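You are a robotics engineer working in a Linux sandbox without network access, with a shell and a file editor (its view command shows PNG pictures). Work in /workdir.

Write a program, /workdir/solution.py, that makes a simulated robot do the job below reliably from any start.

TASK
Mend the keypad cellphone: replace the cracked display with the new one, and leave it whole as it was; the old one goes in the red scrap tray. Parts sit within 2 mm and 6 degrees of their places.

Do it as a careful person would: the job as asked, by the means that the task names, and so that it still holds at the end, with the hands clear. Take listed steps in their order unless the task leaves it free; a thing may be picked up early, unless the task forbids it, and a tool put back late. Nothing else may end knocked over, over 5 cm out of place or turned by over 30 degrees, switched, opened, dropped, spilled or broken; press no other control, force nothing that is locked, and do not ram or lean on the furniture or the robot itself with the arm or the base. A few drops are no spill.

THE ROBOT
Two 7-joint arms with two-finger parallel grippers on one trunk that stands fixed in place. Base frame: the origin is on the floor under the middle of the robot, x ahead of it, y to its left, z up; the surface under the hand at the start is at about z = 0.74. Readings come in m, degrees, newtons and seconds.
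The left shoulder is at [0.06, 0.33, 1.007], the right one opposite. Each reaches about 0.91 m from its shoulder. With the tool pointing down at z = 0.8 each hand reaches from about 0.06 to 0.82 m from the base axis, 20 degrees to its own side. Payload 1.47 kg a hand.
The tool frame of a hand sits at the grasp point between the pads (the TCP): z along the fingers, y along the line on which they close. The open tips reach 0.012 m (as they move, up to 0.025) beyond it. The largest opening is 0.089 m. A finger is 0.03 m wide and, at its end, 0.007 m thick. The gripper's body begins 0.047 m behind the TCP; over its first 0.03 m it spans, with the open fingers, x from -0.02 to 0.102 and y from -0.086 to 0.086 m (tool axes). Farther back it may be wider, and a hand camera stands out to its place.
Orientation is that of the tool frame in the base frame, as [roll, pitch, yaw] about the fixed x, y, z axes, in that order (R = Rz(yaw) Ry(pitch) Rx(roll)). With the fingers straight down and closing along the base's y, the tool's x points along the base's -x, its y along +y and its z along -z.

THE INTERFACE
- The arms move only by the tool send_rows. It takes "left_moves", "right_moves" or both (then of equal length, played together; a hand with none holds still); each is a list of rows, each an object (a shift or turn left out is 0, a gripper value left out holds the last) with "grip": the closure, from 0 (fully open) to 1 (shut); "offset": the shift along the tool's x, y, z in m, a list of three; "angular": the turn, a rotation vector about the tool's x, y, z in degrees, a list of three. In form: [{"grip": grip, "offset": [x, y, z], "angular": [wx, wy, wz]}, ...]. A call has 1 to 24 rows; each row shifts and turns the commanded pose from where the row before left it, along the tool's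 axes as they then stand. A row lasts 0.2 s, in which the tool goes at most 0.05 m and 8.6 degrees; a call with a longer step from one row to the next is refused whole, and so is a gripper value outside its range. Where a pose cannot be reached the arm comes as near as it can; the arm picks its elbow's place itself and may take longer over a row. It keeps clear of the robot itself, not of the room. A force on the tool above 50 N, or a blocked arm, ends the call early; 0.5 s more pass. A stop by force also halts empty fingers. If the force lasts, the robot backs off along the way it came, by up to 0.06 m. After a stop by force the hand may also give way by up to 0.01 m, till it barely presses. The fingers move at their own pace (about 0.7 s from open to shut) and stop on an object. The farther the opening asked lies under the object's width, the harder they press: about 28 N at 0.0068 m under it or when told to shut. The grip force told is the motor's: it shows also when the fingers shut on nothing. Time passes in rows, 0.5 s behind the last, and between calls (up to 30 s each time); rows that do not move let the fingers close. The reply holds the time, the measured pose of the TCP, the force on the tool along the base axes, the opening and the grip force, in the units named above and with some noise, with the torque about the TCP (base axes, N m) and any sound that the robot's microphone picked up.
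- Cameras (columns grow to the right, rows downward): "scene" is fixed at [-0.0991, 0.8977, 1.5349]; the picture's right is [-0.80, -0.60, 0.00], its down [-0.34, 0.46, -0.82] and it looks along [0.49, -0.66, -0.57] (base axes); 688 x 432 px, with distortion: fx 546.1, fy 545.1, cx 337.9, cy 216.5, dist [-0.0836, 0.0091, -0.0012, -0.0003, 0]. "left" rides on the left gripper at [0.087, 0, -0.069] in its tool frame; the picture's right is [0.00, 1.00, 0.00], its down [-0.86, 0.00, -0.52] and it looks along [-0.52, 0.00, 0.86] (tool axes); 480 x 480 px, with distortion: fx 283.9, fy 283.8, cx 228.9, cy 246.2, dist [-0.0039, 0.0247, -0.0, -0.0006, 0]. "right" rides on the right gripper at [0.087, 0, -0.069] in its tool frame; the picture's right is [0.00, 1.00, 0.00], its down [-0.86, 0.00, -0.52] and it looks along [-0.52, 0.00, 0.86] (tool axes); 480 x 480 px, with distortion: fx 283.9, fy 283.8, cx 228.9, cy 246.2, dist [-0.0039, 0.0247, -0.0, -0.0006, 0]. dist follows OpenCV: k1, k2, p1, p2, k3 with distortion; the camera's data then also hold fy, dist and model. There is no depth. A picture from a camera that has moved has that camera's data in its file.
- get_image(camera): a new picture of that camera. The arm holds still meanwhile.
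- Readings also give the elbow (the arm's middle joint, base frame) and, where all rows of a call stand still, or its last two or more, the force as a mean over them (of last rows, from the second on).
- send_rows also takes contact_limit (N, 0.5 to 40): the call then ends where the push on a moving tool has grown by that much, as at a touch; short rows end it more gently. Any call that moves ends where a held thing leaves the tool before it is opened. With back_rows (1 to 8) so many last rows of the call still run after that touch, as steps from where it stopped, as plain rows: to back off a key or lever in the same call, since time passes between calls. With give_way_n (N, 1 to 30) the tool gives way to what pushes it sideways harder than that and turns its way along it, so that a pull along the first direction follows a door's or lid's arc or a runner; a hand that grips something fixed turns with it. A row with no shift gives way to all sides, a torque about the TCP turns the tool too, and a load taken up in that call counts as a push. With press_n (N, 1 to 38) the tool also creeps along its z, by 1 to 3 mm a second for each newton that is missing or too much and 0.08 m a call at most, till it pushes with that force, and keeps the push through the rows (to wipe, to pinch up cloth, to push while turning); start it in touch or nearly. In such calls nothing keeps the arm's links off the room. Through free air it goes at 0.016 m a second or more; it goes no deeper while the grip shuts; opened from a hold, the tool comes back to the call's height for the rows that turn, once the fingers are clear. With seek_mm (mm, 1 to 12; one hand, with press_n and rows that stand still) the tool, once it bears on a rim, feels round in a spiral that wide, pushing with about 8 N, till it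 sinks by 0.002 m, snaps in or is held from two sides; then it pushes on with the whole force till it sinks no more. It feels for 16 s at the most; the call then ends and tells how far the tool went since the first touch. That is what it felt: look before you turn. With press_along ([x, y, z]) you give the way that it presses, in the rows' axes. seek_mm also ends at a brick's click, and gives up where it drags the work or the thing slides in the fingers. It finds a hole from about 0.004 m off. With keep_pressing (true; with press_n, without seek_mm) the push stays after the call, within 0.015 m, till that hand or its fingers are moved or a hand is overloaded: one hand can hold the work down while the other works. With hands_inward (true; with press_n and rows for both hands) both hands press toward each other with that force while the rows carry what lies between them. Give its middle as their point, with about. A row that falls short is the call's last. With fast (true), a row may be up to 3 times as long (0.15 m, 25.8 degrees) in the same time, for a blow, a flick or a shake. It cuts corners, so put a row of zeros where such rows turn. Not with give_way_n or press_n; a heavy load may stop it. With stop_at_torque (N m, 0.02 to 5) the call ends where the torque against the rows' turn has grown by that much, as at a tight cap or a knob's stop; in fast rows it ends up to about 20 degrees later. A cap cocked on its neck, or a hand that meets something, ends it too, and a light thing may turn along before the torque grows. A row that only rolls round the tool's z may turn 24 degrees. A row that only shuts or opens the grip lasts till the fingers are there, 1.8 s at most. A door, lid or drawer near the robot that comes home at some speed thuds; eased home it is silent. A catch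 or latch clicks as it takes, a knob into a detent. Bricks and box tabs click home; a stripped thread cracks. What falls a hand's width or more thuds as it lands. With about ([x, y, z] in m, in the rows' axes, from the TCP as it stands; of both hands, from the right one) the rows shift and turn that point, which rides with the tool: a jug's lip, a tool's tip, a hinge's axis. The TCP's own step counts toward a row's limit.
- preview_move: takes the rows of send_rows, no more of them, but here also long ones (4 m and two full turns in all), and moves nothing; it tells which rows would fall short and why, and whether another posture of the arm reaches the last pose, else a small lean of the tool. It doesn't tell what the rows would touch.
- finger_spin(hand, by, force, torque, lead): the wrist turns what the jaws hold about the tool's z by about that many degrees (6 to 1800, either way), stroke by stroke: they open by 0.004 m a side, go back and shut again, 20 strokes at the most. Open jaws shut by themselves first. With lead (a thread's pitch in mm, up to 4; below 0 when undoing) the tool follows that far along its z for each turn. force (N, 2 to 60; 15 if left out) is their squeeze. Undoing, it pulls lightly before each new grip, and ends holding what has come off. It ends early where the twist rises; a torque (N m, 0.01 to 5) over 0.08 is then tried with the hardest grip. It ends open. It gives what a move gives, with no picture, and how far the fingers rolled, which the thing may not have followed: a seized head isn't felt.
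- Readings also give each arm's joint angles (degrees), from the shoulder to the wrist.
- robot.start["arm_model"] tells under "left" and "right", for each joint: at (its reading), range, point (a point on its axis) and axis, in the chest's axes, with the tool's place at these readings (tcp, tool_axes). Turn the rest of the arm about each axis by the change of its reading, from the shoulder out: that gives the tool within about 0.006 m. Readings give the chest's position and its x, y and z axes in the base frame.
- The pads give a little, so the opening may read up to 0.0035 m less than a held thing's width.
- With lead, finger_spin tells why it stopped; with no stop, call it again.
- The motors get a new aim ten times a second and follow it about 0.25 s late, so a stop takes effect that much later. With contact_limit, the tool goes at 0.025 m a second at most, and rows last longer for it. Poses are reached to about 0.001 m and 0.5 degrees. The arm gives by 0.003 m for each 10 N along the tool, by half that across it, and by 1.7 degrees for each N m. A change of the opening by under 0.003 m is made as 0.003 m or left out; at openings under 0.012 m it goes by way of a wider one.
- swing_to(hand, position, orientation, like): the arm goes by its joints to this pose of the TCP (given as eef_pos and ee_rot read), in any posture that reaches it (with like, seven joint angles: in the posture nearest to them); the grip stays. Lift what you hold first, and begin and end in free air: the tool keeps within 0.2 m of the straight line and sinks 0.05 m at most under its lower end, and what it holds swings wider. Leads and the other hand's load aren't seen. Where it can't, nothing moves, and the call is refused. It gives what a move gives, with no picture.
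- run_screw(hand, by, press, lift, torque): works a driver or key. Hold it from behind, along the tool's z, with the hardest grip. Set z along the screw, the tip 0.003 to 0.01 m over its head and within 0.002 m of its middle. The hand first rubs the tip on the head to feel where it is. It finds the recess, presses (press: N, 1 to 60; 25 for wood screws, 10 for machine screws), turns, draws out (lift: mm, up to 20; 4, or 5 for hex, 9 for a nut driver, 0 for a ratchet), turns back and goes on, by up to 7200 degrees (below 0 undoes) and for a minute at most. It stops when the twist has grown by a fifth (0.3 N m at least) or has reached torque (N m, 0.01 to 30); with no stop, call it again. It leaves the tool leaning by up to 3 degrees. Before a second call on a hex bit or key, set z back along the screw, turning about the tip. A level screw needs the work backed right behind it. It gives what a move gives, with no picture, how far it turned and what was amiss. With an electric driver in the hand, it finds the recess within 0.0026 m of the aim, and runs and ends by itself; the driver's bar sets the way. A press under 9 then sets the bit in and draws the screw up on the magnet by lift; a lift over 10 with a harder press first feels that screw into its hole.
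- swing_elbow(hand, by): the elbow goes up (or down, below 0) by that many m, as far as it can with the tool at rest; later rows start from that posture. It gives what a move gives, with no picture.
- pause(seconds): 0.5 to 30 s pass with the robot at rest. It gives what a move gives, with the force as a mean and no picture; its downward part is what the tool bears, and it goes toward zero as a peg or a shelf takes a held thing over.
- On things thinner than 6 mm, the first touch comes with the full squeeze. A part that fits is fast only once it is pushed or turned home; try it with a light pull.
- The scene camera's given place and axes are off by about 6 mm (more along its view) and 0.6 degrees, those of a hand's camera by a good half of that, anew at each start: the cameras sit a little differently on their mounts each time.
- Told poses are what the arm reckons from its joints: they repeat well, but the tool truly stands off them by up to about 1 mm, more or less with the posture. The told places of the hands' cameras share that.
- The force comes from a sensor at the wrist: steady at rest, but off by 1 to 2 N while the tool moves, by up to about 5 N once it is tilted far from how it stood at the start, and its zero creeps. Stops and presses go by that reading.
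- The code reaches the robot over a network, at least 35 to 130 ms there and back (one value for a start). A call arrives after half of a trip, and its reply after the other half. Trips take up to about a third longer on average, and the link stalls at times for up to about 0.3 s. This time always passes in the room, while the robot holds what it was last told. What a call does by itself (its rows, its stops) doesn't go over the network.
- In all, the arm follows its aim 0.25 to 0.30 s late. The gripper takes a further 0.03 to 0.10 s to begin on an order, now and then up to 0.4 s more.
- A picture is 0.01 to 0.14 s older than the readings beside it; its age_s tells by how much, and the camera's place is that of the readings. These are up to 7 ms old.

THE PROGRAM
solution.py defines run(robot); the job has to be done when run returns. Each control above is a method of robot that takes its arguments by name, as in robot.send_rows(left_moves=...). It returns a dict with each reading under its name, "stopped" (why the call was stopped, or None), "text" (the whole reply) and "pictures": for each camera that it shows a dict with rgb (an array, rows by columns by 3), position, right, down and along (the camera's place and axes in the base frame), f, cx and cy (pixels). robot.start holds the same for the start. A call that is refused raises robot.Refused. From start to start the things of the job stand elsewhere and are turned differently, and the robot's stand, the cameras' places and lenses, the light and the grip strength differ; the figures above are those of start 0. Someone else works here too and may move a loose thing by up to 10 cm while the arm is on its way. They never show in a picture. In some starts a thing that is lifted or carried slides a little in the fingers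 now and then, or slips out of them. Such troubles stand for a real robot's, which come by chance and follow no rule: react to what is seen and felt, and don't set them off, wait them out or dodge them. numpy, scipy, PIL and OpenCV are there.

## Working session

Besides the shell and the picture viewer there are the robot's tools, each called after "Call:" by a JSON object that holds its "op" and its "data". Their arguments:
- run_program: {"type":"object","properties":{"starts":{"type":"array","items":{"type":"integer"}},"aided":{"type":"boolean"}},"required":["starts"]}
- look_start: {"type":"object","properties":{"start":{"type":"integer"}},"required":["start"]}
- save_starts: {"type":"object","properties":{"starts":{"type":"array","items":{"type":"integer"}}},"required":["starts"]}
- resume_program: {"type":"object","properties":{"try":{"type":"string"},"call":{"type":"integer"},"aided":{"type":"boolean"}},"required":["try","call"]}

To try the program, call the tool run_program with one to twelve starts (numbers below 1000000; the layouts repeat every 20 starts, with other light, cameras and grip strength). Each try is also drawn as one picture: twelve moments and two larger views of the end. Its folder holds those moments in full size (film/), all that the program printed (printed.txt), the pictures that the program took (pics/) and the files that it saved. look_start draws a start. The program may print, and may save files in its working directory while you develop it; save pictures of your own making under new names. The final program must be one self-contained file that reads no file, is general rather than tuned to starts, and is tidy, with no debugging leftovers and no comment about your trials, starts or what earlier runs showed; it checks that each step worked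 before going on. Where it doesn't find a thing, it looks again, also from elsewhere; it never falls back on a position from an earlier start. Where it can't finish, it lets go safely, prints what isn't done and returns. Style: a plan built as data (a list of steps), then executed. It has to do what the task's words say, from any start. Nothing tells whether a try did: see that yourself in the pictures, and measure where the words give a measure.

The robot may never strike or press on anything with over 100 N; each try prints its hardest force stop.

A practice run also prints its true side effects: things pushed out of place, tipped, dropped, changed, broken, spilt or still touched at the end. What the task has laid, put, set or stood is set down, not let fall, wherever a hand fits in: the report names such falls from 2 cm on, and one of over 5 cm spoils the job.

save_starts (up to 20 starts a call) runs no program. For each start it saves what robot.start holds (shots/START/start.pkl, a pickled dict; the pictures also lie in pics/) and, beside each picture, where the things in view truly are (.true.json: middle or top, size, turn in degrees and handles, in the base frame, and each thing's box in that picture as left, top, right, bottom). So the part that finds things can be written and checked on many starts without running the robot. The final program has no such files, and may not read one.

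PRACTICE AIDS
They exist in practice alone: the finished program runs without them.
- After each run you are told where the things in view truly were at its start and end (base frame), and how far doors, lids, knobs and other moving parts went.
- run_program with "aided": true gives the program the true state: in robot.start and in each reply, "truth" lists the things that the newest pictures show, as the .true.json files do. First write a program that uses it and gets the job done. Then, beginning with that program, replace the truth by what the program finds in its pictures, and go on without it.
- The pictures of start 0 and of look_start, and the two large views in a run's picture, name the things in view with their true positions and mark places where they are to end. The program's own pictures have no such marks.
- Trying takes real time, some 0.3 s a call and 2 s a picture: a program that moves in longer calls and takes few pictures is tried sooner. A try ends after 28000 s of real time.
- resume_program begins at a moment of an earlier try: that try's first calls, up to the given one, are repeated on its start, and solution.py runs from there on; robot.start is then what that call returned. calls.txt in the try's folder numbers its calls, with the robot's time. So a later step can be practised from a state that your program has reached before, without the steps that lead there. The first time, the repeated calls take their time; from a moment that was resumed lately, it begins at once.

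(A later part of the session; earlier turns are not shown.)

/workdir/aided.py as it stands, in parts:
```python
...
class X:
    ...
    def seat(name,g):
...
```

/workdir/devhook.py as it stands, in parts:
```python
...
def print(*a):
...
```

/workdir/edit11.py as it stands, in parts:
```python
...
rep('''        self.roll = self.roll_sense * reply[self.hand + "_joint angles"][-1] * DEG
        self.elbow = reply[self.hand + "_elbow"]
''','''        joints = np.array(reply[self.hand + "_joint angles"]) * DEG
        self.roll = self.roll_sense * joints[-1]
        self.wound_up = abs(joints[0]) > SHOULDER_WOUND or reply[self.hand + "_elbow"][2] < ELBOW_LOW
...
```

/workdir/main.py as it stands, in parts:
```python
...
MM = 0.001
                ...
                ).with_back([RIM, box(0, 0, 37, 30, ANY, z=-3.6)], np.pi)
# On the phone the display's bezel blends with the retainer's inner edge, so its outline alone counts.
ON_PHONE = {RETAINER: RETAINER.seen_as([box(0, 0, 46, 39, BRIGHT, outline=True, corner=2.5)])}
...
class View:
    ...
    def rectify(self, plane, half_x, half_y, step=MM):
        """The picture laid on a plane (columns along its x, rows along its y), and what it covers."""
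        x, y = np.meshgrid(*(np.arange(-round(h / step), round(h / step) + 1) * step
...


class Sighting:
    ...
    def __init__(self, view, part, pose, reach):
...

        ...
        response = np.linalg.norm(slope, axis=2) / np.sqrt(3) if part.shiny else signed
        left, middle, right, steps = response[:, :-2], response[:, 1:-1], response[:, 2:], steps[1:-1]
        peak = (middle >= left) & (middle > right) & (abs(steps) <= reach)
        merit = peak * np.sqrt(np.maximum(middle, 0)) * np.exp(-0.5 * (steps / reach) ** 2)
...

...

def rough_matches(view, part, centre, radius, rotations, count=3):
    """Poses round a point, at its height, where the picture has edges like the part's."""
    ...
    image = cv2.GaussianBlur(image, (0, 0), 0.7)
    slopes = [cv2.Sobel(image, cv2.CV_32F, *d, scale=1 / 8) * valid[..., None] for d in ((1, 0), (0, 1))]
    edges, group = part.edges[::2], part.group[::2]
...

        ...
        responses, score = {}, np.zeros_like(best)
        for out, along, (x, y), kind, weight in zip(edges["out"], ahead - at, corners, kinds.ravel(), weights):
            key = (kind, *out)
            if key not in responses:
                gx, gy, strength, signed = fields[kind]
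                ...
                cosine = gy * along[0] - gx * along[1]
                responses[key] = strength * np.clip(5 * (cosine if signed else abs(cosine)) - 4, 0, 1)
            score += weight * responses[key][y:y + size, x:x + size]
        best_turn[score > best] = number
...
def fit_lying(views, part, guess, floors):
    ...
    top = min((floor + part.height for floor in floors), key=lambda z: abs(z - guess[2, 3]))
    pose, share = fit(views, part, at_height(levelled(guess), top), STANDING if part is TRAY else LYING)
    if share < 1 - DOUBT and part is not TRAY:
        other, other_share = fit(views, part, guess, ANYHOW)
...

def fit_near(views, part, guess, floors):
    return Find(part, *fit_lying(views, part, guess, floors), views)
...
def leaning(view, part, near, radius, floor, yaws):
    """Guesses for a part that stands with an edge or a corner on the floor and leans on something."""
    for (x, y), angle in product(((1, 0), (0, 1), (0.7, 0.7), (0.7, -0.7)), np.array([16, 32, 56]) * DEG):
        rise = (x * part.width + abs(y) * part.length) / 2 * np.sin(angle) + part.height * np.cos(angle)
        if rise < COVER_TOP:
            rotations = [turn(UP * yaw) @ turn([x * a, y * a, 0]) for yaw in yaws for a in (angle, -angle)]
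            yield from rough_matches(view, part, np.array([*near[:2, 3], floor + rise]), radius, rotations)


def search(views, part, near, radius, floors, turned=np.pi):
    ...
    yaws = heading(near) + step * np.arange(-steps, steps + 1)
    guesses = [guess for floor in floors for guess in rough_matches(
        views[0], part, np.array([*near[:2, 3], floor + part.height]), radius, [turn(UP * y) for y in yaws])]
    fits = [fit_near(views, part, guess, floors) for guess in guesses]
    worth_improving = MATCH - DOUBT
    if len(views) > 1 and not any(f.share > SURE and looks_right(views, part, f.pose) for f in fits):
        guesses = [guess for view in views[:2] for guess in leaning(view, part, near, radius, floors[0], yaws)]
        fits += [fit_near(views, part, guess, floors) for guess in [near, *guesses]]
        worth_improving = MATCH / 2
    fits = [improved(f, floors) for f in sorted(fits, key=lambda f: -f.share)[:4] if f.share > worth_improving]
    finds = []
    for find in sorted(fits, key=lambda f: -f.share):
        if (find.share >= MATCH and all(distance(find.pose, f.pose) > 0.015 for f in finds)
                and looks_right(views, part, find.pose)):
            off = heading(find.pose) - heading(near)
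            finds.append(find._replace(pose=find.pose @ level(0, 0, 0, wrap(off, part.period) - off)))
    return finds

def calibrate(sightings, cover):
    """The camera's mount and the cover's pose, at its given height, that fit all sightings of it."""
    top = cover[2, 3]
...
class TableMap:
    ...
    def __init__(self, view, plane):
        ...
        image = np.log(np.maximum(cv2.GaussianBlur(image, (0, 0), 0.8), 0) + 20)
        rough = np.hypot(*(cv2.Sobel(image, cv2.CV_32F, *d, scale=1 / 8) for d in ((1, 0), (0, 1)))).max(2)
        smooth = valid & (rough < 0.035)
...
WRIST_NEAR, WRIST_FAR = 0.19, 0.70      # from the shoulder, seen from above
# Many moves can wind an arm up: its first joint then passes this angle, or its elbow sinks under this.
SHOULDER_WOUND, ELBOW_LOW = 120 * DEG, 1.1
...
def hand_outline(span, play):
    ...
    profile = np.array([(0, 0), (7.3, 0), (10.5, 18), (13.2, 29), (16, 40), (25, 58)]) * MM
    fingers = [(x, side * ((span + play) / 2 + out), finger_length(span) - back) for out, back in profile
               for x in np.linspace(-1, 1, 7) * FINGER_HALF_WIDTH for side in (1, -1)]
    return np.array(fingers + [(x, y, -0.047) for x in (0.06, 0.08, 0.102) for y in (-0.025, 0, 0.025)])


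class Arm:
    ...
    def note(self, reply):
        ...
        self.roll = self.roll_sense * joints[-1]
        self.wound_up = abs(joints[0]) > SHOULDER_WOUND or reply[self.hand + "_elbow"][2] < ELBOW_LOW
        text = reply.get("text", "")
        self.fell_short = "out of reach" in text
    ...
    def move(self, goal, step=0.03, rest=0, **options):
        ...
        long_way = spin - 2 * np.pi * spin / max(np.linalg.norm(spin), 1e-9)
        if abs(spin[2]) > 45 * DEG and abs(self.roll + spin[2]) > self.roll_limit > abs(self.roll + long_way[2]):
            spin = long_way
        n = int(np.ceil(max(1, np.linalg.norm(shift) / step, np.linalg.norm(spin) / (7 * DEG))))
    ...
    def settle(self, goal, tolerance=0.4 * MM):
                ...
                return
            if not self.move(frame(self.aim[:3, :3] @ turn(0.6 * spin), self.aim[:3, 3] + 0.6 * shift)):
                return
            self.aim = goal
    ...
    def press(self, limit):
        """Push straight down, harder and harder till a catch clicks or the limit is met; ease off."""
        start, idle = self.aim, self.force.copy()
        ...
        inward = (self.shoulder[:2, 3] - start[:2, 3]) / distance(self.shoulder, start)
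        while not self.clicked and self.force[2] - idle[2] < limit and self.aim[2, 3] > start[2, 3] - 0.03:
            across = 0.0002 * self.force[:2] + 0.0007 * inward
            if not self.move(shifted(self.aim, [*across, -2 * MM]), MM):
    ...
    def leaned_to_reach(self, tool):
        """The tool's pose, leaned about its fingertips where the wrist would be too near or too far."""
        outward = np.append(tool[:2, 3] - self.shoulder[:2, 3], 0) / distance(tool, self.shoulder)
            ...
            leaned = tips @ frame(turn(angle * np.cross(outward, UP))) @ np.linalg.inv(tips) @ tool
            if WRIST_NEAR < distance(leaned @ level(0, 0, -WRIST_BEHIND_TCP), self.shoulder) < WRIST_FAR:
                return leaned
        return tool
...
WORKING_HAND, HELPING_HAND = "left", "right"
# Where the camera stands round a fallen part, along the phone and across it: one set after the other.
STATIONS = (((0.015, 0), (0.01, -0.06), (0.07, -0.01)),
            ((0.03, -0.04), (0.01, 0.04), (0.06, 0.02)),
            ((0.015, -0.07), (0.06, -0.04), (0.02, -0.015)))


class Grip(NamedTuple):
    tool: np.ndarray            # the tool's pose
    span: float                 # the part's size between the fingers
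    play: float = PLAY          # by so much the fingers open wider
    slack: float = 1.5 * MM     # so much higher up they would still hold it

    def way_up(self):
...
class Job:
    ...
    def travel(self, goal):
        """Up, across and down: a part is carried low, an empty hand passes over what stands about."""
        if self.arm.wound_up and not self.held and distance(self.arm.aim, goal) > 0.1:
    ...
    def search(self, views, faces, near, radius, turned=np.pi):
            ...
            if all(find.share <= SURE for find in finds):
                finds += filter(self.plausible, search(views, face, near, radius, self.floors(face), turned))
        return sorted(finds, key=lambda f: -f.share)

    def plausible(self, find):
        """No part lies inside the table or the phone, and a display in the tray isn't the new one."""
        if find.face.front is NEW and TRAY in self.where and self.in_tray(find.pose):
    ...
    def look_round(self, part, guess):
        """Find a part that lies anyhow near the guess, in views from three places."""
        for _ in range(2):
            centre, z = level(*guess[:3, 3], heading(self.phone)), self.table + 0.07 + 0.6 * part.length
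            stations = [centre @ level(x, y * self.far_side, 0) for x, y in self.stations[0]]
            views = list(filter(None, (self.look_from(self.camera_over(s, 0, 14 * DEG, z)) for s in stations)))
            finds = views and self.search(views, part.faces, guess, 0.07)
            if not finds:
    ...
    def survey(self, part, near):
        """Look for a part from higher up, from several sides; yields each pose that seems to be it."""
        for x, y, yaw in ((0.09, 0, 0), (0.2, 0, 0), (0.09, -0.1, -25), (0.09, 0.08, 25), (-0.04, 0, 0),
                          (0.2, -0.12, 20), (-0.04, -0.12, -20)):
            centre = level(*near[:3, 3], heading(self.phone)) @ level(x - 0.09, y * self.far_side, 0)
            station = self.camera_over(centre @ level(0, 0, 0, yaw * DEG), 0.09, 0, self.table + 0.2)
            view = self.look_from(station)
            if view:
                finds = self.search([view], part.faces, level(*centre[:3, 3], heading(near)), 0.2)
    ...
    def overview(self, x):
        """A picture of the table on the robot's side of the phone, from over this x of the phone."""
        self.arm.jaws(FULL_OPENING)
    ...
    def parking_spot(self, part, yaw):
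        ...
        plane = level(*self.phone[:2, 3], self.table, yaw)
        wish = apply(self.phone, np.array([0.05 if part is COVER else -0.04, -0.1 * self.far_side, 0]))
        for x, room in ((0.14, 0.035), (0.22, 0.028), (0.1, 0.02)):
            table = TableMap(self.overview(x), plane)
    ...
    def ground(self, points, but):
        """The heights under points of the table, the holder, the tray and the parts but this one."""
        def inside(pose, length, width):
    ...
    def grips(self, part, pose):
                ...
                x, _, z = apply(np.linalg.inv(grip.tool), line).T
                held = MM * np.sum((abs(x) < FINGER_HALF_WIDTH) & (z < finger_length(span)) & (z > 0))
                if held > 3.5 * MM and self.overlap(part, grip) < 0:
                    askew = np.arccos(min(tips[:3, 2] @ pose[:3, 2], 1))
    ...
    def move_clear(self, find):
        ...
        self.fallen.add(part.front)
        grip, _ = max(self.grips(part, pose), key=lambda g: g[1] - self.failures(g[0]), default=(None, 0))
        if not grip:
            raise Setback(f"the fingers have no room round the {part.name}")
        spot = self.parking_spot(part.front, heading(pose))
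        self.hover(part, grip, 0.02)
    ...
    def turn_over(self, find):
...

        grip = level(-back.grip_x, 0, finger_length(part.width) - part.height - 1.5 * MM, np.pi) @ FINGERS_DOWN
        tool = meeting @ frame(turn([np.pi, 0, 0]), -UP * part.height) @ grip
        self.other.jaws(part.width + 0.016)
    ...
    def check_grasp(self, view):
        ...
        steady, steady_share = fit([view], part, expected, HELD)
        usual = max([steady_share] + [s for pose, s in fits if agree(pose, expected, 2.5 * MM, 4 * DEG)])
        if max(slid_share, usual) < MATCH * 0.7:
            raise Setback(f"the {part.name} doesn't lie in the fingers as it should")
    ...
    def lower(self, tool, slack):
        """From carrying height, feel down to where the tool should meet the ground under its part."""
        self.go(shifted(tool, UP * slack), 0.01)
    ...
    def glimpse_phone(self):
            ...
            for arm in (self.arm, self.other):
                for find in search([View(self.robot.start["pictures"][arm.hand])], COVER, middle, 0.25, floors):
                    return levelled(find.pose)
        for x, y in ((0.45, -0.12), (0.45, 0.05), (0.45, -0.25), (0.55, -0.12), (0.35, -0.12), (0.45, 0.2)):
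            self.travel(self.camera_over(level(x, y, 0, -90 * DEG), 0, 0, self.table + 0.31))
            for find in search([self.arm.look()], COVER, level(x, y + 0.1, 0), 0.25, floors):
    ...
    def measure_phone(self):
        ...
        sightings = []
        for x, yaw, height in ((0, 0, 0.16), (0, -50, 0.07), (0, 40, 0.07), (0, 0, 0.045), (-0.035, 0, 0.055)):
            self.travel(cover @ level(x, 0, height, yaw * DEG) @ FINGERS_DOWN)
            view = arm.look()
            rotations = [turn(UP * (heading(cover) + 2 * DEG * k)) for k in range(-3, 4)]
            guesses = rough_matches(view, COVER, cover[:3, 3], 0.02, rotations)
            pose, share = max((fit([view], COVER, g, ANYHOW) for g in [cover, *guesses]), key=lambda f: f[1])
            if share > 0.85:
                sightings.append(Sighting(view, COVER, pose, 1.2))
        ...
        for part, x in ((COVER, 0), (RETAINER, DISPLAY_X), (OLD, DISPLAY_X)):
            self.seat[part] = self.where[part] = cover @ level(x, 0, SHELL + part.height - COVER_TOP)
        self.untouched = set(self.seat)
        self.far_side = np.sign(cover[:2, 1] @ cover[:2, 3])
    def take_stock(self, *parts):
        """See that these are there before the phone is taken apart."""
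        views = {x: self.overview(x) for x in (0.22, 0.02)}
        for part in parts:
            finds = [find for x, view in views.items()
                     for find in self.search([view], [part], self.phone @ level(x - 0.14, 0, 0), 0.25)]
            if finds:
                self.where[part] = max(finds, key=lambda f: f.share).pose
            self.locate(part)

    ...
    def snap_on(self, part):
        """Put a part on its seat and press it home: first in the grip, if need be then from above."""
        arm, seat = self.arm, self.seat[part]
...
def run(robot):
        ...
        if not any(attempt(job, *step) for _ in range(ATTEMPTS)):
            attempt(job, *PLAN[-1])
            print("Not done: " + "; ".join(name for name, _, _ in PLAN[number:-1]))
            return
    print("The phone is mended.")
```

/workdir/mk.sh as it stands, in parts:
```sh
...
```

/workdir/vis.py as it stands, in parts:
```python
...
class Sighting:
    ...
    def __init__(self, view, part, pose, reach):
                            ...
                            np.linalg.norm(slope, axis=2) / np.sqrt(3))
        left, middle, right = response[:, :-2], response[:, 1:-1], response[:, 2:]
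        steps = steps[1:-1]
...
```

View /workdir/runs/043_start7/film.png

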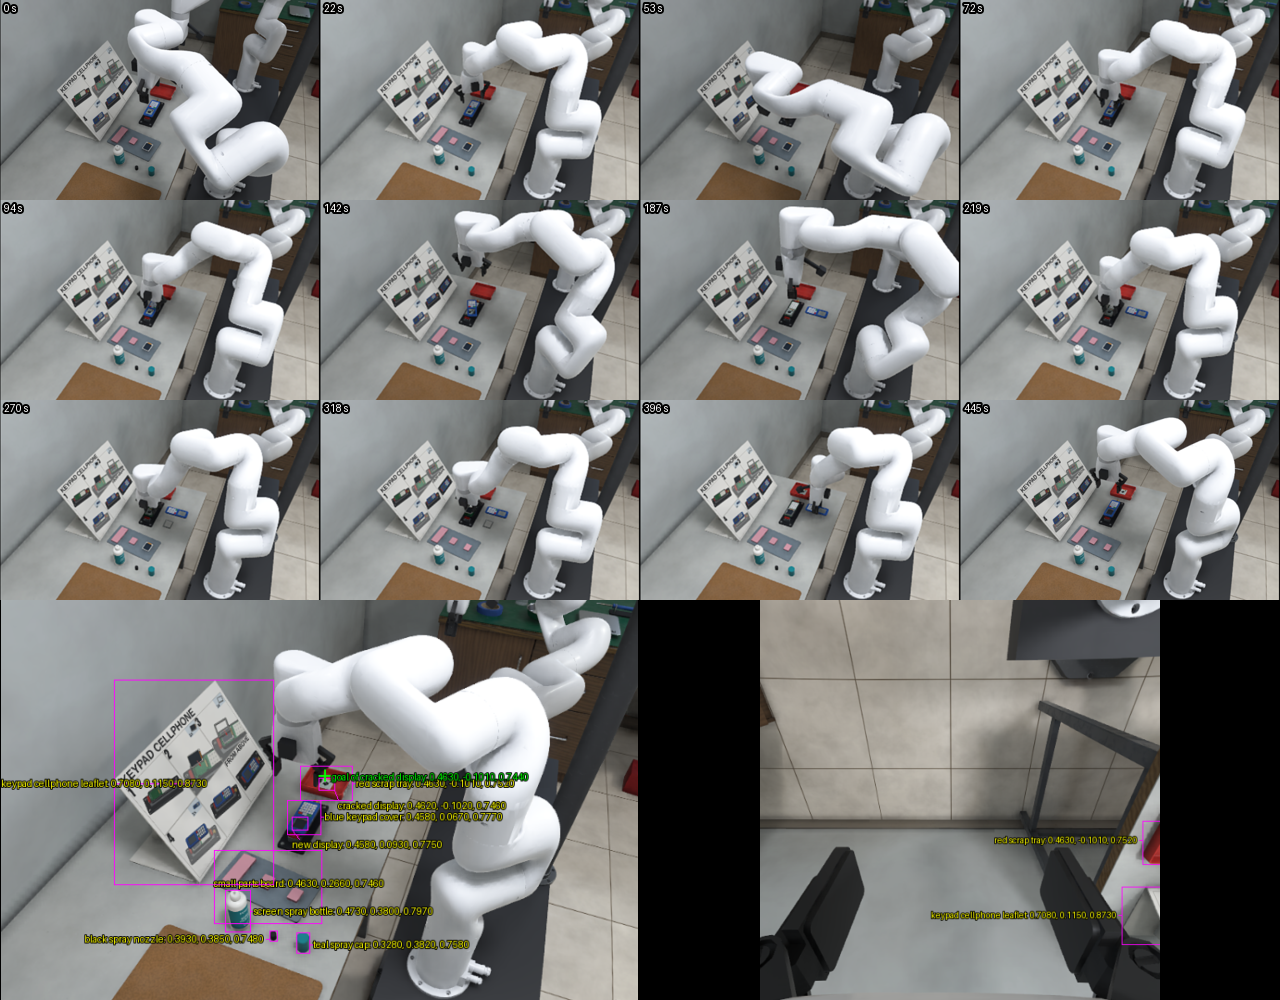

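```bash
cd /workdir && cat > edit13.py <<'EOF'
s = open('main.py').read()
def rep(a, b, n=1):
    global s
    assert s.count(a) == n, (s.count(a), a)
    s = s.replace(a, b)
rep("# On the phone the display's bezel blends with the retainer's inner edge, so its outline alone counts.",
    "# On the phone the retainer's inner edge blends with the display's bezel: only its outline counts.")
rep('"""The picture laid on a plane (columns along its x, rows along its y), and what it covers."""',
    '"""The picture laid on a plane (columns along x, rows along y), and what it covers."""')
rep('''        left, middle, right, steps = response[:, :-2], response[:, 1:-1], response[:, 2:], steps[1:-1]
''','''        left, middle, right = response[:, :-2], response[:, 1:-1], response[:, 2:]
        steps = steps[1:-1]
''')
rep('''def rough_matches(view''','''def gradients(image):
    return [cv2.Sobel(image, cv2.CV_32F, *order, scale=1 / 8) for order in ((1, 0), (0, 1))]


def rough_matches(view''')
rep('''[cv2.Sobel(image, cv2.CV_32F, *d, scale=1 / 8) * valid[..., None] for d in ((1, 0), (0, 1))]''',
    '''[slope * valid[..., None] for slope in gradients(image)]''')
rep('''np.hypot(*(cv2.Sobel(image, cv2.CV_32F, *d, scale=1 / 8) for d in ((1, 0), (0, 1)))).max(2)''',
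    '''np.hypot(*gradients(image)).max(2)''')
rep('''        for out, along, (x, y), kind, weight in zip(edges["out"], ahead - at, corners, kinds.ravel(), weights):
''','''        for out, along, (x, y), kind, weight in zip(edges["out"], ahead - at, corners,
                                                    kinds.ravel(), weights):
''')
rep('''                responses[key] = strength * np.clip(5 * (cosine if signed else abs(cosine)) - 4, 0, 1)
''','''                cosine = cosine if signed else abs(cosine)
                responses[key] = strength * np.clip(5 * cosine - 4, 0, 1)
''')
rep('''    pose, share = fit(views, part, at_height(levelled(guess), top), STANDING if part is TRAY else LYING)
''','''    spread = STANDING if part is TRAY else LYING
    pose, share = fit(views, part, at_height(levelled(guess), top), spread)
''')
rep('''    """Guesses for a part that stands with an edge or a corner on the floor and leans on something."""
    for (x, y), angle in product(((1, 0), (0, 1), (0.7, 0.7), (0.7, -0.7)), np.array([16, 32, 56]) * DEG):
        rise = (x * part.width + abs(y) * part.length) / 2 * np.sin(angle) + part.height * np.cos(angle)
        if rise < COVER_TOP:
            rotations = [turn(UP * yaw) @ turn([x * a, y * a, 0]) for yaw in yaws for a in (angle, -angle)]
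            yield from rough_matches(view, part, np.array([*near[:2, 3], floor + rise]), radius, rotations)
''','''    """Guesses for a part that has an edge or a corner on the floor and leans on something."""
    axes = ((1, 0), (0, 1), (0.7, 0.7), (0.7, -0.7))
    for (x, y), angle in product(axes, np.array([16, 32, 56]) * DEG):
        lever = (x * part.width + abs(y) * part.length) / 2
        rise = lever * np.sin(angle) + part.height * np.cos(angle)
        if rise < COVER_TOP:
            centre = at_height(near, floor + rise)[:3, 3]
            rotations = [turn(UP * yaw) @ turn([x * a, y * a, 0])
                         for yaw in yaws for a in (angle, -angle)]
            yield from rough_matches(view, part, centre, radius, rotations)
''')
rep('''    guesses = [guess for floor in floors for guess in rough_matches(
        views[0], part, np.array([*near[:2, 3], floor + part.height]), radius, [turn(UP * y) for y in yaws])]
    fits = [fit_near(views, part, guess, floors) for guess in guesses]
    worth_improving = MATCH - DOUBT
    if len(views) > 1 and not any(f.share > SURE and looks_right(views, part, f.pose) for f in fits):
        guesses = [guess for view in views[:2] for guess in leaning(view, part, near, radius, floors[0], yaws)]
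        fits += [fit_near(views, part, guess, floors) for guess in [near, *guesses]]
        worth_improving = MATCH / 2
    fits = [improved(f, floors) for f in sorted(fits, key=lambda f: -f.share)[:4] if f.share > worth_improving]
    finds = []
    for find in sorted(fits, key=lambda f: -f.share):
''','''    rotations = [turn(UP * yaw) for yaw in yaws]
    centres = [at_height(near, floor + part.height)[:3, 3] for floor in floors]
    fits = [fit_near(views, part, guess, floors) for centre in centres
            for guess in rough_matches(views[0], part, centre, radius, rotations)]
    worth_improving = MATCH - DOUBT
    certain = (f.share > SURE and looks_right(views, part, f.pose) for f in fits)
    if len(views) > 1 and not any(certain):
        guesses = [guess for view in views[:2]
                   for guess in leaning(view, part, near, radius, floors[0], yaws)]
        fits += [fit_near(views, part, guess, floors) for guess in [near, *guesses]]
        worth_improving = MATCH / 2
    fits = [improved(f, floors) for f in best_first(fits)[:4] if f.share > worth_improving]
    finds = []
    for find in best_first(fits):
''')
rep('''def fit_near(views''','''def best_first(finds):
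    return sorted(finds, key=lambda find: -find.share)


def fit_near(views''')
rep('''        return sorted(finds, key=lambda f: -f.share)
''','''        return best_first(finds)
''')
rep('''            finds.append(find._replace(pose=find.pose @ level(0, 0, 0, wrap(off, part.period) - off)))
''','''            least_turned = find.pose @ level(0, 0, 0, wrap(off, part.period) - off)
            finds.append(find._replace(pose=least_turned))
''')
rep('''"""The camera's mount and the cover's pose, at its given height, that fit all sightings of it."""''',
    '''"""The camera's mount and the cover's pose, at its given height, that fit all sightings."""''')
rep("# Many moves can wind an arm up: its first joint then passes this angle, or its elbow sinks under this.",
    "# Many moves can wind an arm up: its first joint then passes this angle, or its elbow this height.")
rep('''    fingers = [(x, side * ((span + play) / 2 + out), finger_length(span) - back) for out, back in profile
               for x in np.linspace(-1, 1, 7) * FINGER_HALF_WIDTH for side in (1, -1)]
    return np.array(fingers + [(x, y, -0.047) for x in (0.06, 0.08, 0.102) for y in (-0.025, 0, 0.025)])
''','''    across = np.linspace(-1, 1, 7) * FINGER_HALF_WIDTH
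    fingers = [(x, side * ((span + play) / 2 + out), finger_length(span) - back)
               for (out, back), x, side in product(profile, across, (1, -1))]
    bracket = [(x, y, -0.047) for x, y in product((0.06, 0.08, 0.102), (-0.025, 0, 0.025))]
    return np.array(fingers + bracket)
''')
rep('''        self.wound_up = abs(joints[0]) > SHOULDER_WOUND or reply[self.hand + "_elbow"][2] < ELBOW_LOW
''','''        elbow = reply[self.hand + "_elbow"]
        self.wound_up = abs(joints[0]) > SHOULDER_WOUND or elbow[2] < ELBOW_LOW
''')
rep('''        if abs(spin[2]) > 45 * DEG and abs(self.roll + spin[2]) > self.roll_limit > abs(self.roll + long_way[2]):
''','''        if (abs(spin[2]) > 45 * DEG
                and abs(self.roll + spin[2]) > self.roll_limit > abs(self.roll + long_way[2])):
''')
rep('''            if not self.move(frame(self.aim[:3, :3] @ turn(0.6 * spin), self.aim[:3, 3] + 0.6 * shift)):
''','''            beyond = frame(self.aim[:3, :3] @ turn(0.6 * spin), self.aim[:3, 3] + 0.6 * shift)
            if not self.move(beyond):
''')
rep('"""Push straight down, harder and harder till a catch clicks or the limit is met; ease off."""',
    '"""Push straight down, ever harder till a catch clicks or the limit is met; ease off."""')
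rep('''        while not self.clicked and self.force[2] - idle[2] < limit and self.aim[2, 3] > start[2, 3] - 0.03:
''','''        while (not self.clicked and self.force[2] - idle[2] < limit
               and self.aim[2, 3] > start[2, 3] - 0.03):
''')
rep('''"""The tool's pose, leaned about its fingertips where the wrist would be too near or too far."""''',
    '''"""The tool's pose, leaned about its fingertips if the wrist would be too near or far."""''')
rep('''            if WRIST_NEAR < distance(leaned @ level(0, 0, -WRIST_BEHIND_TCP), self.shoulder) < WRIST_FAR:
''','''            wrist = leaned @ level(0, 0, -WRIST_BEHIND_TCP)
            if WRIST_NEAR < distance(wrist, self.shoulder) < WRIST_FAR:
''')
rep("# Where the camera stands round a fallen part, along the phone and across it: one set after the other.",
    "# Where the camera stands round a fallen part, along the phone and across it: one set at a time.")
rep('''             ((0.015, -0.07), (0.06, -0.04), (0.02, -0.015)))
'''[1:],'''             ((0.015, -0.07), (0.06, -0.04), (0.02, -0.015)))
# Where it stands to look further afield: along the phone, across it, and the hand's turn (degrees).
SURVEY = ((0.09, 0, 0), (0.2, 0, 0), (0.09, -0.1, -25), (0.09, 0.08, 25), (-0.04, 0, 0),
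          (0.2, -0.12, 20), (-0.04, -0.12, -20))
# Where it stands over the table to look for the phone.
SWEEP = ((0.45, -0.12), (0.45, 0.05), (0.45, -0.25), (0.55, -0.12), (0.35, -0.12), (0.45, 0.2))
# The hand's poses for calibrating: along the phone, its turn (degrees) and its height over it.
CALIBRATION = ((0, 0, 0.16), (0, -50, 0.07), (0, 40, 0.07), (0, 0, 0.045), (-0.035, 0, 0.055))
'''[1:])
rep('"""Up, across and down: a part is carried low, an empty hand passes over what stands about."""',
    '"""Up, across and down: a part is carried low, an empty hand clears what stands about."""')
rep('''                finds += filter(self.plausible, search(views, face, near, radius, self.floors(face), turned))
''','''                found = search(views, face, near, radius, self.floors(face), turned)
                finds += filter(self.plausible, found)
''')
rep('''"""No part lies inside the table or the phone, and a display in the tray isn't the new one."""''',
    '''"""No part lies inside the table or the phone; a display in the tray isn't the new one."""''')
rep('''        for _ in range(2):
            centre, z = level(*guess[:3, 3], heading(self.phone)), self.table + 0.07 + 0.6 * part.length
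            stations = [centre @ level(x, y * self.far_side, 0) for x, y in self.stations[0]]
            views = list(filter(None, (self.look_from(self.camera_over(s, 0, 14 * DEG, z)) for s in stations)))
''','''        z = self.table + 0.07 + 0.6 * part.length
        for _ in range(2):
            centre = level(*guess[:3, 3], heading(self.phone))
            stations = [self.camera_over(centre @ level(x, y * self.far_side, 0), 0, 14 * DEG, z)
                        for x, y in self.stations[0]]
            views = list(filter(None, map(self.look_from, stations)))
''')
rep('''        """Look for a part from higher up, from several sides; yields each pose that seems to be it."""
        for x, y, yaw in ((0.09, 0, 0), (0.2, 0, 0), (0.09, -0.1, -25), (0.09, 0.08, 25), (-0.04, 0, 0),
                          (0.2, -0.12, 20), (-0.04, -0.12, -20)):
            centre = level(*near[:3, 3], heading(self.phone)) @ level(x - 0.09, y * self.far_side, 0)
            station = self.camera_over(centre @ level(0, 0, 0, yaw * DEG), 0.09, 0, self.table + 0.2)
            view = self.look_from(station)
''','''        """Look for a part from higher up and from several sides; yields what seems to be it."""
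        middle, z = level(*near[:3, 3], heading(self.phone)), self.table + 0.2
        for x, y, yaw in SURVEY:
            centre = middle @ level(x - 0.09, y * self.far_side, 0, yaw * DEG)
            view = self.look_from(self.camera_over(centre, 0.09, 0, z))
''')
rep('''"""A picture of the table on the robot's side of the phone, from over this x of the phone."""''',
    '''"""A picture of the table on the robot's side of the phone, from this far along it."""''')
rep('''        wish = apply(self.phone, np.array([0.05 if part is COVER else -0.04, -0.1 * self.far_side, 0]))
''','''        along = 0.05 if part is COVER else -0.04
        wish = apply(self.phone, np.array([along, -0.1 * self.far_side, 0]))
''')
rep('"""The heights under points of the table, the holder, the tray and the parts but this one."""',
    '"""The heights under some points: of the table, the holder, the tray and other parts."""')
rep('''                held = MM * np.sum((abs(x) < FINGER_HALF_WIDTH) & (z < finger_length(span)) & (z > 0))
''','''                between = (abs(x) < FINGER_HALF_WIDTH) & (z < finger_length(span)) & (z > 0)
                held = MM * between.sum()
''')
rep('''        grip, _ = max(self.grips(part, pose), key=lambda g: g[1] - self.failures(g[0]), default=(None, 0))
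        if not grip:
            raise Setback(f"the fingers have no room round the {part.name}")
''','''        grips = list(self.grips(part, pose))
        if not grips:
            raise Setback(f"the fingers have no room round the {part.name}")
        grip, _ = max(grips, key=lambda g: g[1] - self.failures(g[0]))
''')
rep('''        grip = level(-back.grip_x, 0, finger_length(part.width) - part.height - 1.5 * MM, np.pi) @ FINGERS_DOWN
''','''        over = finger_length(part.width) - part.height - 1.5 * MM
        grip = level(-back.grip_x, 0, over, np.pi) @ FINGERS_DOWN
''')
rep('''        usual = max([steady_share] + [s for pose, s in fits if agree(pose, expected, 2.5 * MM, 4 * DEG)])
''','''        near = [share for pose, share in fits if agree(pose, expected, 2.5 * MM, 4 * DEG)]
        usual = max([steady_share, *near])
''')
rep('"""From carrying height, feel down to where the tool should meet the ground under its part."""',
    '"""From carrying height, feel down to where the held part should meet the ground."""')
rep('''                for find in search([View(self.robot.start["pictures"][arm.hand])], COVER, middle, 0.25, floors):
                    return levelled(find.pose)
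        for x, y in ((0.45, -0.12), (0.45, 0.05), (0.45, -0.25), (0.55, -0.12), (0.35, -0.12), (0.45, 0.2)):
''','''                view = View(self.robot.start["pictures"][arm.hand])
                for find in search([view], COVER, middle, 0.25, floors):
                    return levelled(find.pose)
        for x, y in SWEEP:
''')
rep('''        for x, yaw, height in ((0, 0, 0.16), (0, -50, 0.07), (0, 40, 0.07), (0, 0, 0.045), (-0.035, 0, 0.055)):
''','''        for x, yaw, height in CALIBRATION:
''')
rep('''            guesses = rough_matches(view, COVER, cover[:3, 3], 0.02, rotations)
            pose, share = max((fit([view], COVER, g, ANYHOW) for g in [cover, *guesses]), key=lambda f: f[1])
''','''            guesses = [cover, *rough_matches(view, COVER, cover[:3, 3], 0.02, rotations)]
            pose, share = max((fit([view], COVER, g, ANYHOW) for g in guesses), key=lambda f: f[1])
''')
rep('''            self.seat[part] = self.where[part] = cover @ level(x, 0, SHELL + part.height - COVER_TOP)
''','''            self.seat[part] = cover @ level(x, 0, SHELL + part.height - COVER_TOP)
        self.where.update(self.seat)
''')
rep('''        views = {x: self.overview(x) for x in (0.22, 0.02)}
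        for part in parts:
            finds = [find for x, view in views.items()
                     for find in self.search([view], [part], self.phone @ level(x - 0.14, 0, 0), 0.25)]
            if finds:
                self.where[part] = max(finds, key=lambda f: f.share).pose
''','''        views = [(self.overview(x), self.phone @ level(x - 0.14, 0, 0)) for x in (0.22, 0.02)]
        for part in parts:
            finds = [find for view, middle in views
                     for find in self.search([view], [part], middle, 0.25)]
            if finds:
                self.where[part] = best_first(finds)[0].pose
''')
rep('"""Put a part on its seat and press it home: first in the grip, if need be then from above."""',
    '"""Put a part on its seat and press it home: in the grip, then if need be from above."""')
open('main.py','w').write(s)
EOF
python3 edit13.py && awk 'length>100{printf "%d(%d):%s\n",NR,length,$0}' main.py; cat > unused.py <<'EOF'
import ast,re,collections
src=open('main.py').read(); t=ast.parse(src)
names=collections.Counter(re.findall(r'[A-Za-z_]\w*',src))
defs=set()
for n in ast.walk(t):
    if isinstance(n,(ast.FunctionDef,ast.ClassDef)): defs.add(n.name)
    if isinstance(n,ast.Name) and isinstance(n.ctx,ast.Store): defs.add(n.id)
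    if isinstance(n,ast.Attribute) and isinstance(n.ctx,ast.Store): defs.add(n.attr)
    if isinstance(n,ast.alias): defs.add(n.asname or n.name)
print('once',[d for d in defs if names[d]<2])
for f in ast.walk(t):
    if isinstance(f,ast.FunctionDef):
        st={n.id for n in ast.walk(f) if isinstance(n,ast.Name) and isinstance(n.ctx,ast.Store)}|{a.arg for a in f.args.args}
        ld={n.id for n in ast.walk(f) if isinstance(n,ast.Name) and isinstance(n.ctx,ast.Load)}
        u=st-ld-{'_','self'}
        if u: print(f.name,'unused',u)
import builtins,main
for f in ast.walk(t):
    if isinstance(f,ast.FunctionDef):
        st={n.id for n in ast.walk(f) if isinstance(n,ast.Name) and isinstance(n.ctx,ast.Store)}|{a.arg for n in ast.walk(f) if isinstance(n,ast.arguments) for a in n.args+[x for x in (n.vararg,n.kwarg) if x]}|{n.name for n in ast.walk(f) if isinstance(n,(ast.FunctionDef,ast.ExceptHandler))}
        ld={n.id for n in ast.walk(f) if isinstance(n,ast.Name) and isinstance(n.ctx,ast.Load)}
        u=[x for x in ld-st if not hasattr(main,x) and not hasattr(builtins,x)]
        if u: print(f.name,'free',u)
EOF
python3 unused.py; grep -n -i "truth\|open(\|pickle\|start [0-9]\|trial\|debug" main.py; wc -l main.py
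```

```text
once ['__post_init__', 'run']
misfit free ['sightings', 'top']
inside free ['points']
1368 main.py
```

```bash
cd /workdir && python3 - <<'EOF'
s=open('main.py').read()
a='''            attempt(job, *PLAN[-1])
            print("Not done: " + "; ".join(name for name, _, _ in PLAN[number:-1]))
'''
b='''            left = PLAN[number:-1] if attempt(job, *PLAN[-1]) else PLAN[number:]
            print("Not done: " + "; ".join(name for name, _, _ in left))
'''
assert a in s
open('main.py','w').write(s.replace(a,b))
EOF
cp main.py main_v9.py; cat drophook.py; ./mk.sh 77
```

```text
# ---- development only: let go of a part at a random point of a carry, to practise the recovery
_mv0=Arm.move; _dropped=set(); P_DROP=0.8
def _dmove(self,goal,step=0.03,rest=0,**o):
    j=_J['job']
    if 'rng' not in _J: _J['rng']=np.random.default_rng(int(j.robot.start['pictures']['left']['rgb'].sum())+SEED)
    rng=_J['rng']
    if j.held and self is j.arm and distance(self.aim,goal)>0.075 and _J['step'] not in _dropped:
        _dropped.add(_J['step'])
        if rng.random()<P_DROP:
            a=self.aim; w=j.span; name=j.held.name
            f=rng.uniform(0.08,0.55) if 'take off' in _J['step'] else rng.uniform(0.5,0.92) if 'snap' in _J['step'] else rng.uniform(0.1,0.9)
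            shift=goal[:3,3]-a[:3,3]; spin=turn_vector(a[:3,:3].T@goal[:3,:3])
            n=int(np.ceil(max(np.linalg.norm(shift)/0.02,np.linalg.norm(spin)/(7*DEG))))
            k=int(f*n); fr=f*n-k
            steps=([fr/n] if fr>0.02 else [])+[1/n]*k; m=len(steps); steps+=[1/n]*min(2,n-k-1)+[0]
            rows=[]; done=0
            for i,s in enumerate(steps):
                r={"offset":(shift@a[:3,:3]@turn(spin*done)*s).tolist(),"angular":(spin*s/DEG).tolist()}; done+=s
                if i>=m: r['grip']=1-(w+0.004)/FULL_OPENING
                rows.append(r)
            self.send(rows); self.send([{"grip":1-(w-0.008)/FULL_OPENING}])
            v=self.look(); d=pickle.load(open('v%03d.pkl'%v.n,'rb'))
            for t in d['truth'] or []:
                if name in t['name'] and 'centre' in t: log('DEVDROP',name,'f%.2f'%f,(rel(j.phone,level(*t['centre'],t['yaw']*DEG))[[0,1,2,5]]+[0,0,40,0]).round(),'tilt',t['tilt'])
            self.aim=self.pose; self.lost_hold=True; self.stopped='dev drop'
            return False
    return _mv0(self,goal,step,rest,**o)
Arm.move=_dmove
```

Call:
{"op": "run_program", "data": {"starts": [6,13,15], "aided": true}}

```text
start 6: the program ran to its end; ended at 862 s after 479 calls; force stops 0; side effects: none; picture: runs/044_start6/film.png
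truly, at the start (base frame, m): new display middle [0.297, 0.115, 0.755], turned -73.0 degrees; steel display retainer middle [0.408, -0.007, 0.775], turned -90.0 degrees; blue keypad cover middle [0.408, -0.033, 0.777], turned -90.0 degrees; cracked display middle [0.408, -0.007, 0.775], turned -90.0 degrees; red scrap tray top [0.413, -0.201, 0.744], turned -90.0 degrees; screen spray bottle middle [0.423, 0.28, 0.797], turned -90.0 degrees; red scrap tray middle [0.413, -0.201, 0.752], turned -90.0 degrees; small parts board middle [0.366, 0.136, 0.746], turned -73.0 degrees; black spray nozzle middle [0.343, 0.285, 0.748], turned 90.0 degrees; keypad cellphone leaflet middle [0.65, 0.043, 0.873], turned -92.0 degrees; teal spray cap middle [0.278, 0.282, 0.758], turned 90.0 degrees
truly, at the end (base frame, m): new display middle [0.408, -0.006, 0.775], turned -90.0 degrees; steel display retainer middle [0.408, -0.007, 0.775], turned -90.0 degrees; blue keypad cover middle [0.408, -0.033, 0.777], turned -90.0 degrees; cracked display middle [0.412, -0.202, 0.746], turned -90.0 degrees; red scrap tray top [0.413, -0.201, 0.744], turned -90.0 degrees; small parts board middle [0.366, 0.136, 0.746], turned -73.0 degrees; keypad cellphone leaflet middle [0.65, 0.043, 0.873], turned -92.0 degrees; red scrap tray middle [0.413, -0.201, 0.752], turned -90.0 degrees; screen spray bottle middle [0.423, 0.28, 0.797], turned -90.0 degrees; black spray nozzle middle [0.343, 0.285, 0.748], turned 90.0 degrees; teal spray cap middle [0.278, 0.282, 0.758], turned 90.0 degrees
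take off the retainer: the retainer slipped out of the fingers
lay in the new display: the new display slipped out of the fingers
snap on the retainer: the retainer slipped out of the fingers
The phone is mended.

start 13: the program ran to its end; ended at 850 s after 496 calls; force stops 0; side effects: none; picture: runs/044_start13/film.png
truly, at the start (base frame, m): new display middle [0.278, 0.197, 0.755], turned -102.0 degrees; steel display retainer middle [0.408, 0.043, 0.775], turned -90.0 degrees; blue keypad cover middle [0.408, 0.017, 0.777], turned -90.0 degrees; cracked display middle [0.408, 0.043, 0.775], turned -90.0 degrees; red scrap tray top [0.413, -0.151, 0.744], turned -90.0 degrees; red scrap tray middle [0.413, -0.151, 0.752], turned -90.0 degrees; keypad cellphone leaflet middle [0.686, 0.012, 0.873], turned -94.0 degrees; small parts board middle [0.348, 0.183, 0.746], turned -102.0 degrees; screen spray bottle middle [0.423, 0.33, 0.797], turned -90.0 degrees; teal spray cap middle [0.278, 0.332, 0.758], turned 90.0 degrees; black spray nozzle middle [0.343, 0.335, 0.748], turned 90.0 degrees
truly, at the end (base frame, m): new display middle [0.408, 0.043, 0.775], turned -90.0 degrees; steel display retainer middle [0.408, 0.043, 0.775], turned -90.0 degrees; blue keypad cover middle [0.408, 0.017, 0.777], turned -90.0 degrees; cracked display middle [0.413, -0.152, 0.746], turned -90.0 degrees; small parts board middle [0.348, 0.183, 0.746], turned -102.0 degrees; red scrap tray middle [0.413, -0.151, 0.752], turned -90.0 degrees; keypad cellphone leaflet middle [0.686, 0.012, 0.873], turned -94.0 degrees; screen spray bottle middle [0.423, 0.33, 0.797], turned -90.0 degrees; black spray nozzle middle [0.343, 0.335, 0.748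], turned 90.0 degrees; teal spray cap middle [0.278, 0.332, 0.758], turned 90.0 degrees
take off the cover: the cover slipped out of the fingers
put the cracked display in the scrap tray: the cracked display slipped out of the fingers
snap on the retainer: the retainer slipped out of the fingers
snap on the cover: the cover slipped out of the fingers
The phone is mended.

start 15: the program ran to its end; ended at 1178 s after 731 calls; force stops 0; side effects: none; picture: runs/044_start15/film.png
truly, at the start (base frame, m): new display middle [0.349, 0.167, 0.755], turned -80.0 degrees; steel display retainer middle [0.408, 0.043, 0.775], turned -90.0 degrees; blue keypad cover middle [0.408, 0.017, 0.777], turned -90.0 degrees; cracked display middle [0.408, 0.043, 0.775], turned -90.0 degrees; red scrap tray top [0.413, -0.151, 0.744], turned -90.0 degrees; screen spray bottle middle [0.423, 0.33, 0.797], turned -90.0 degrees; red scrap tray middle [0.413, -0.151, 0.752], turned -90.0 degrees; small parts board middle [0.42, 0.179, 0.746], turned -80.0 degrees; black spray nozzle middle [0.343, 0.335, 0.748], turned 90.0 degrees; teal spray cap middle [0.278, 0.332, 0.758], turned 90.0 degrees; keypad cellphone leaflet middle [0.667, 0.02, 0.873], turned -86.0 degrees
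truly, at the end (base frame, m): new display middle [0.408, 0.043, 0.775], turned -90.0 degrees; steel display retainer middle [0.408, 0.043, 0.775], turned -90.0 degrees; blue keypad cover middle [0.408, 0.017, 0.777], turned -90.0 degrees; cracked display middle [0.413, -0.152, 0.746], turned -90.0 degrees; red scrap tray top [0.413, -0.151, 0.744], turned -90.0 degrees; small parts board middle [0.42, 0.179, 0.746], turned -80.0 degrees; red scrap tray middle [0.413, -0.151, 0.752], turned -90.0 degrees; keypad cellphone leaflet middle [0.667, 0.02, 0.873], turned -86.0 degrees; screen spray bottle middle [0.423, 0.33, 0.797], turned -90.0 degrees; black spray nozzle middle [0.343, 0.335, 0.748], turned 90.0 degrees; teal spray cap middle [0.278, 0.332, 0.758], turned 90.0 degrees
take off the cover: the cover slipped out of the fingers
take off the retainer: the retainer slipped out of the fingers
put the cracked display in the scrap tray: the cracked display slipped out of the fingers
put the cracked display in the scrap tray: the fingers missed the cracked display
put the cracked display in the scrap tray: the fingers missed the cracked display
lay in the new display: the new display slipped out of the fingers
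snap on the retainer: the retainer slipped out of the fingers
snap on the cover: the cover slipped out of the fingers
The phone is mended.
```

```bash
cd /workdir && cp main.py solution.py && md5sum solution.py && tail -45 solution.py && grep -c "log(\|pickle\|truth" solution.py
```

```text
754fc3cf2b47022c1982d6115889f3b8  solution.py
            arm.press(40)
            self.go(shifted(arm.aim, UP * 0.015), 5 * MM)
        if not self.sits_square(part) or not arm.clicked:
            raise Setback(f"the {part.name} hasn't snapped home")

    def withdraw(self):
        self.go(at_height(self.arm.aim, max(self.arm.aim[2, 3], self.table + 0.2)))
        self.arm.jaws(FULL_OPENING)


PLAN = [
    ("move the other hand aside", Job.make_room, ()),
    ("measure the phone", Job.measure_phone, ()),
    ("find the new display and the scrap tray", Job.take_stock, (NEW, TRAY)),
    ("take off the cover", Job.take_off, (COVER,)),
    ("take off the retainer", Job.take_off, (RETAINER,)),
    ("put the cracked display in the scrap tray", Job.scrap, (OLD,)),
    ("lay in the new display", Job.lay_in, (NEW,)),
    ("snap on the retainer", Job.snap_on, (RETAINER,)),
    ("snap on the cover", Job.snap_on, (COVER,)),
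    ("take the hand away", Job.withdraw, ()),
]
ATTEMPTS = 10


def attempt(job, name, action, arguments):
    """Try a step once; where it fails, say why and free the hands."""
    try:
        action(job, *arguments)
        return True
    except (Setback, job.robot.Refused) as trouble:
        print(f"{name}: {trouble}")
    with suppress(job.robot.Refused):
        job.recover()
    return False


def run(robot):
    job = Job(robot)
    for number, step in enumerate(PLAN):
        if not any(attempt(job, *step) for _ in range(ATTEMPTS)):
            left = PLAN[number:-1] if attempt(job, *PLAN[-1]) else PLAN[number:]
            print("Not done: " + "; ".join(name for name, _, _ in left))
            return
    print("The phone is mended.")
4
```

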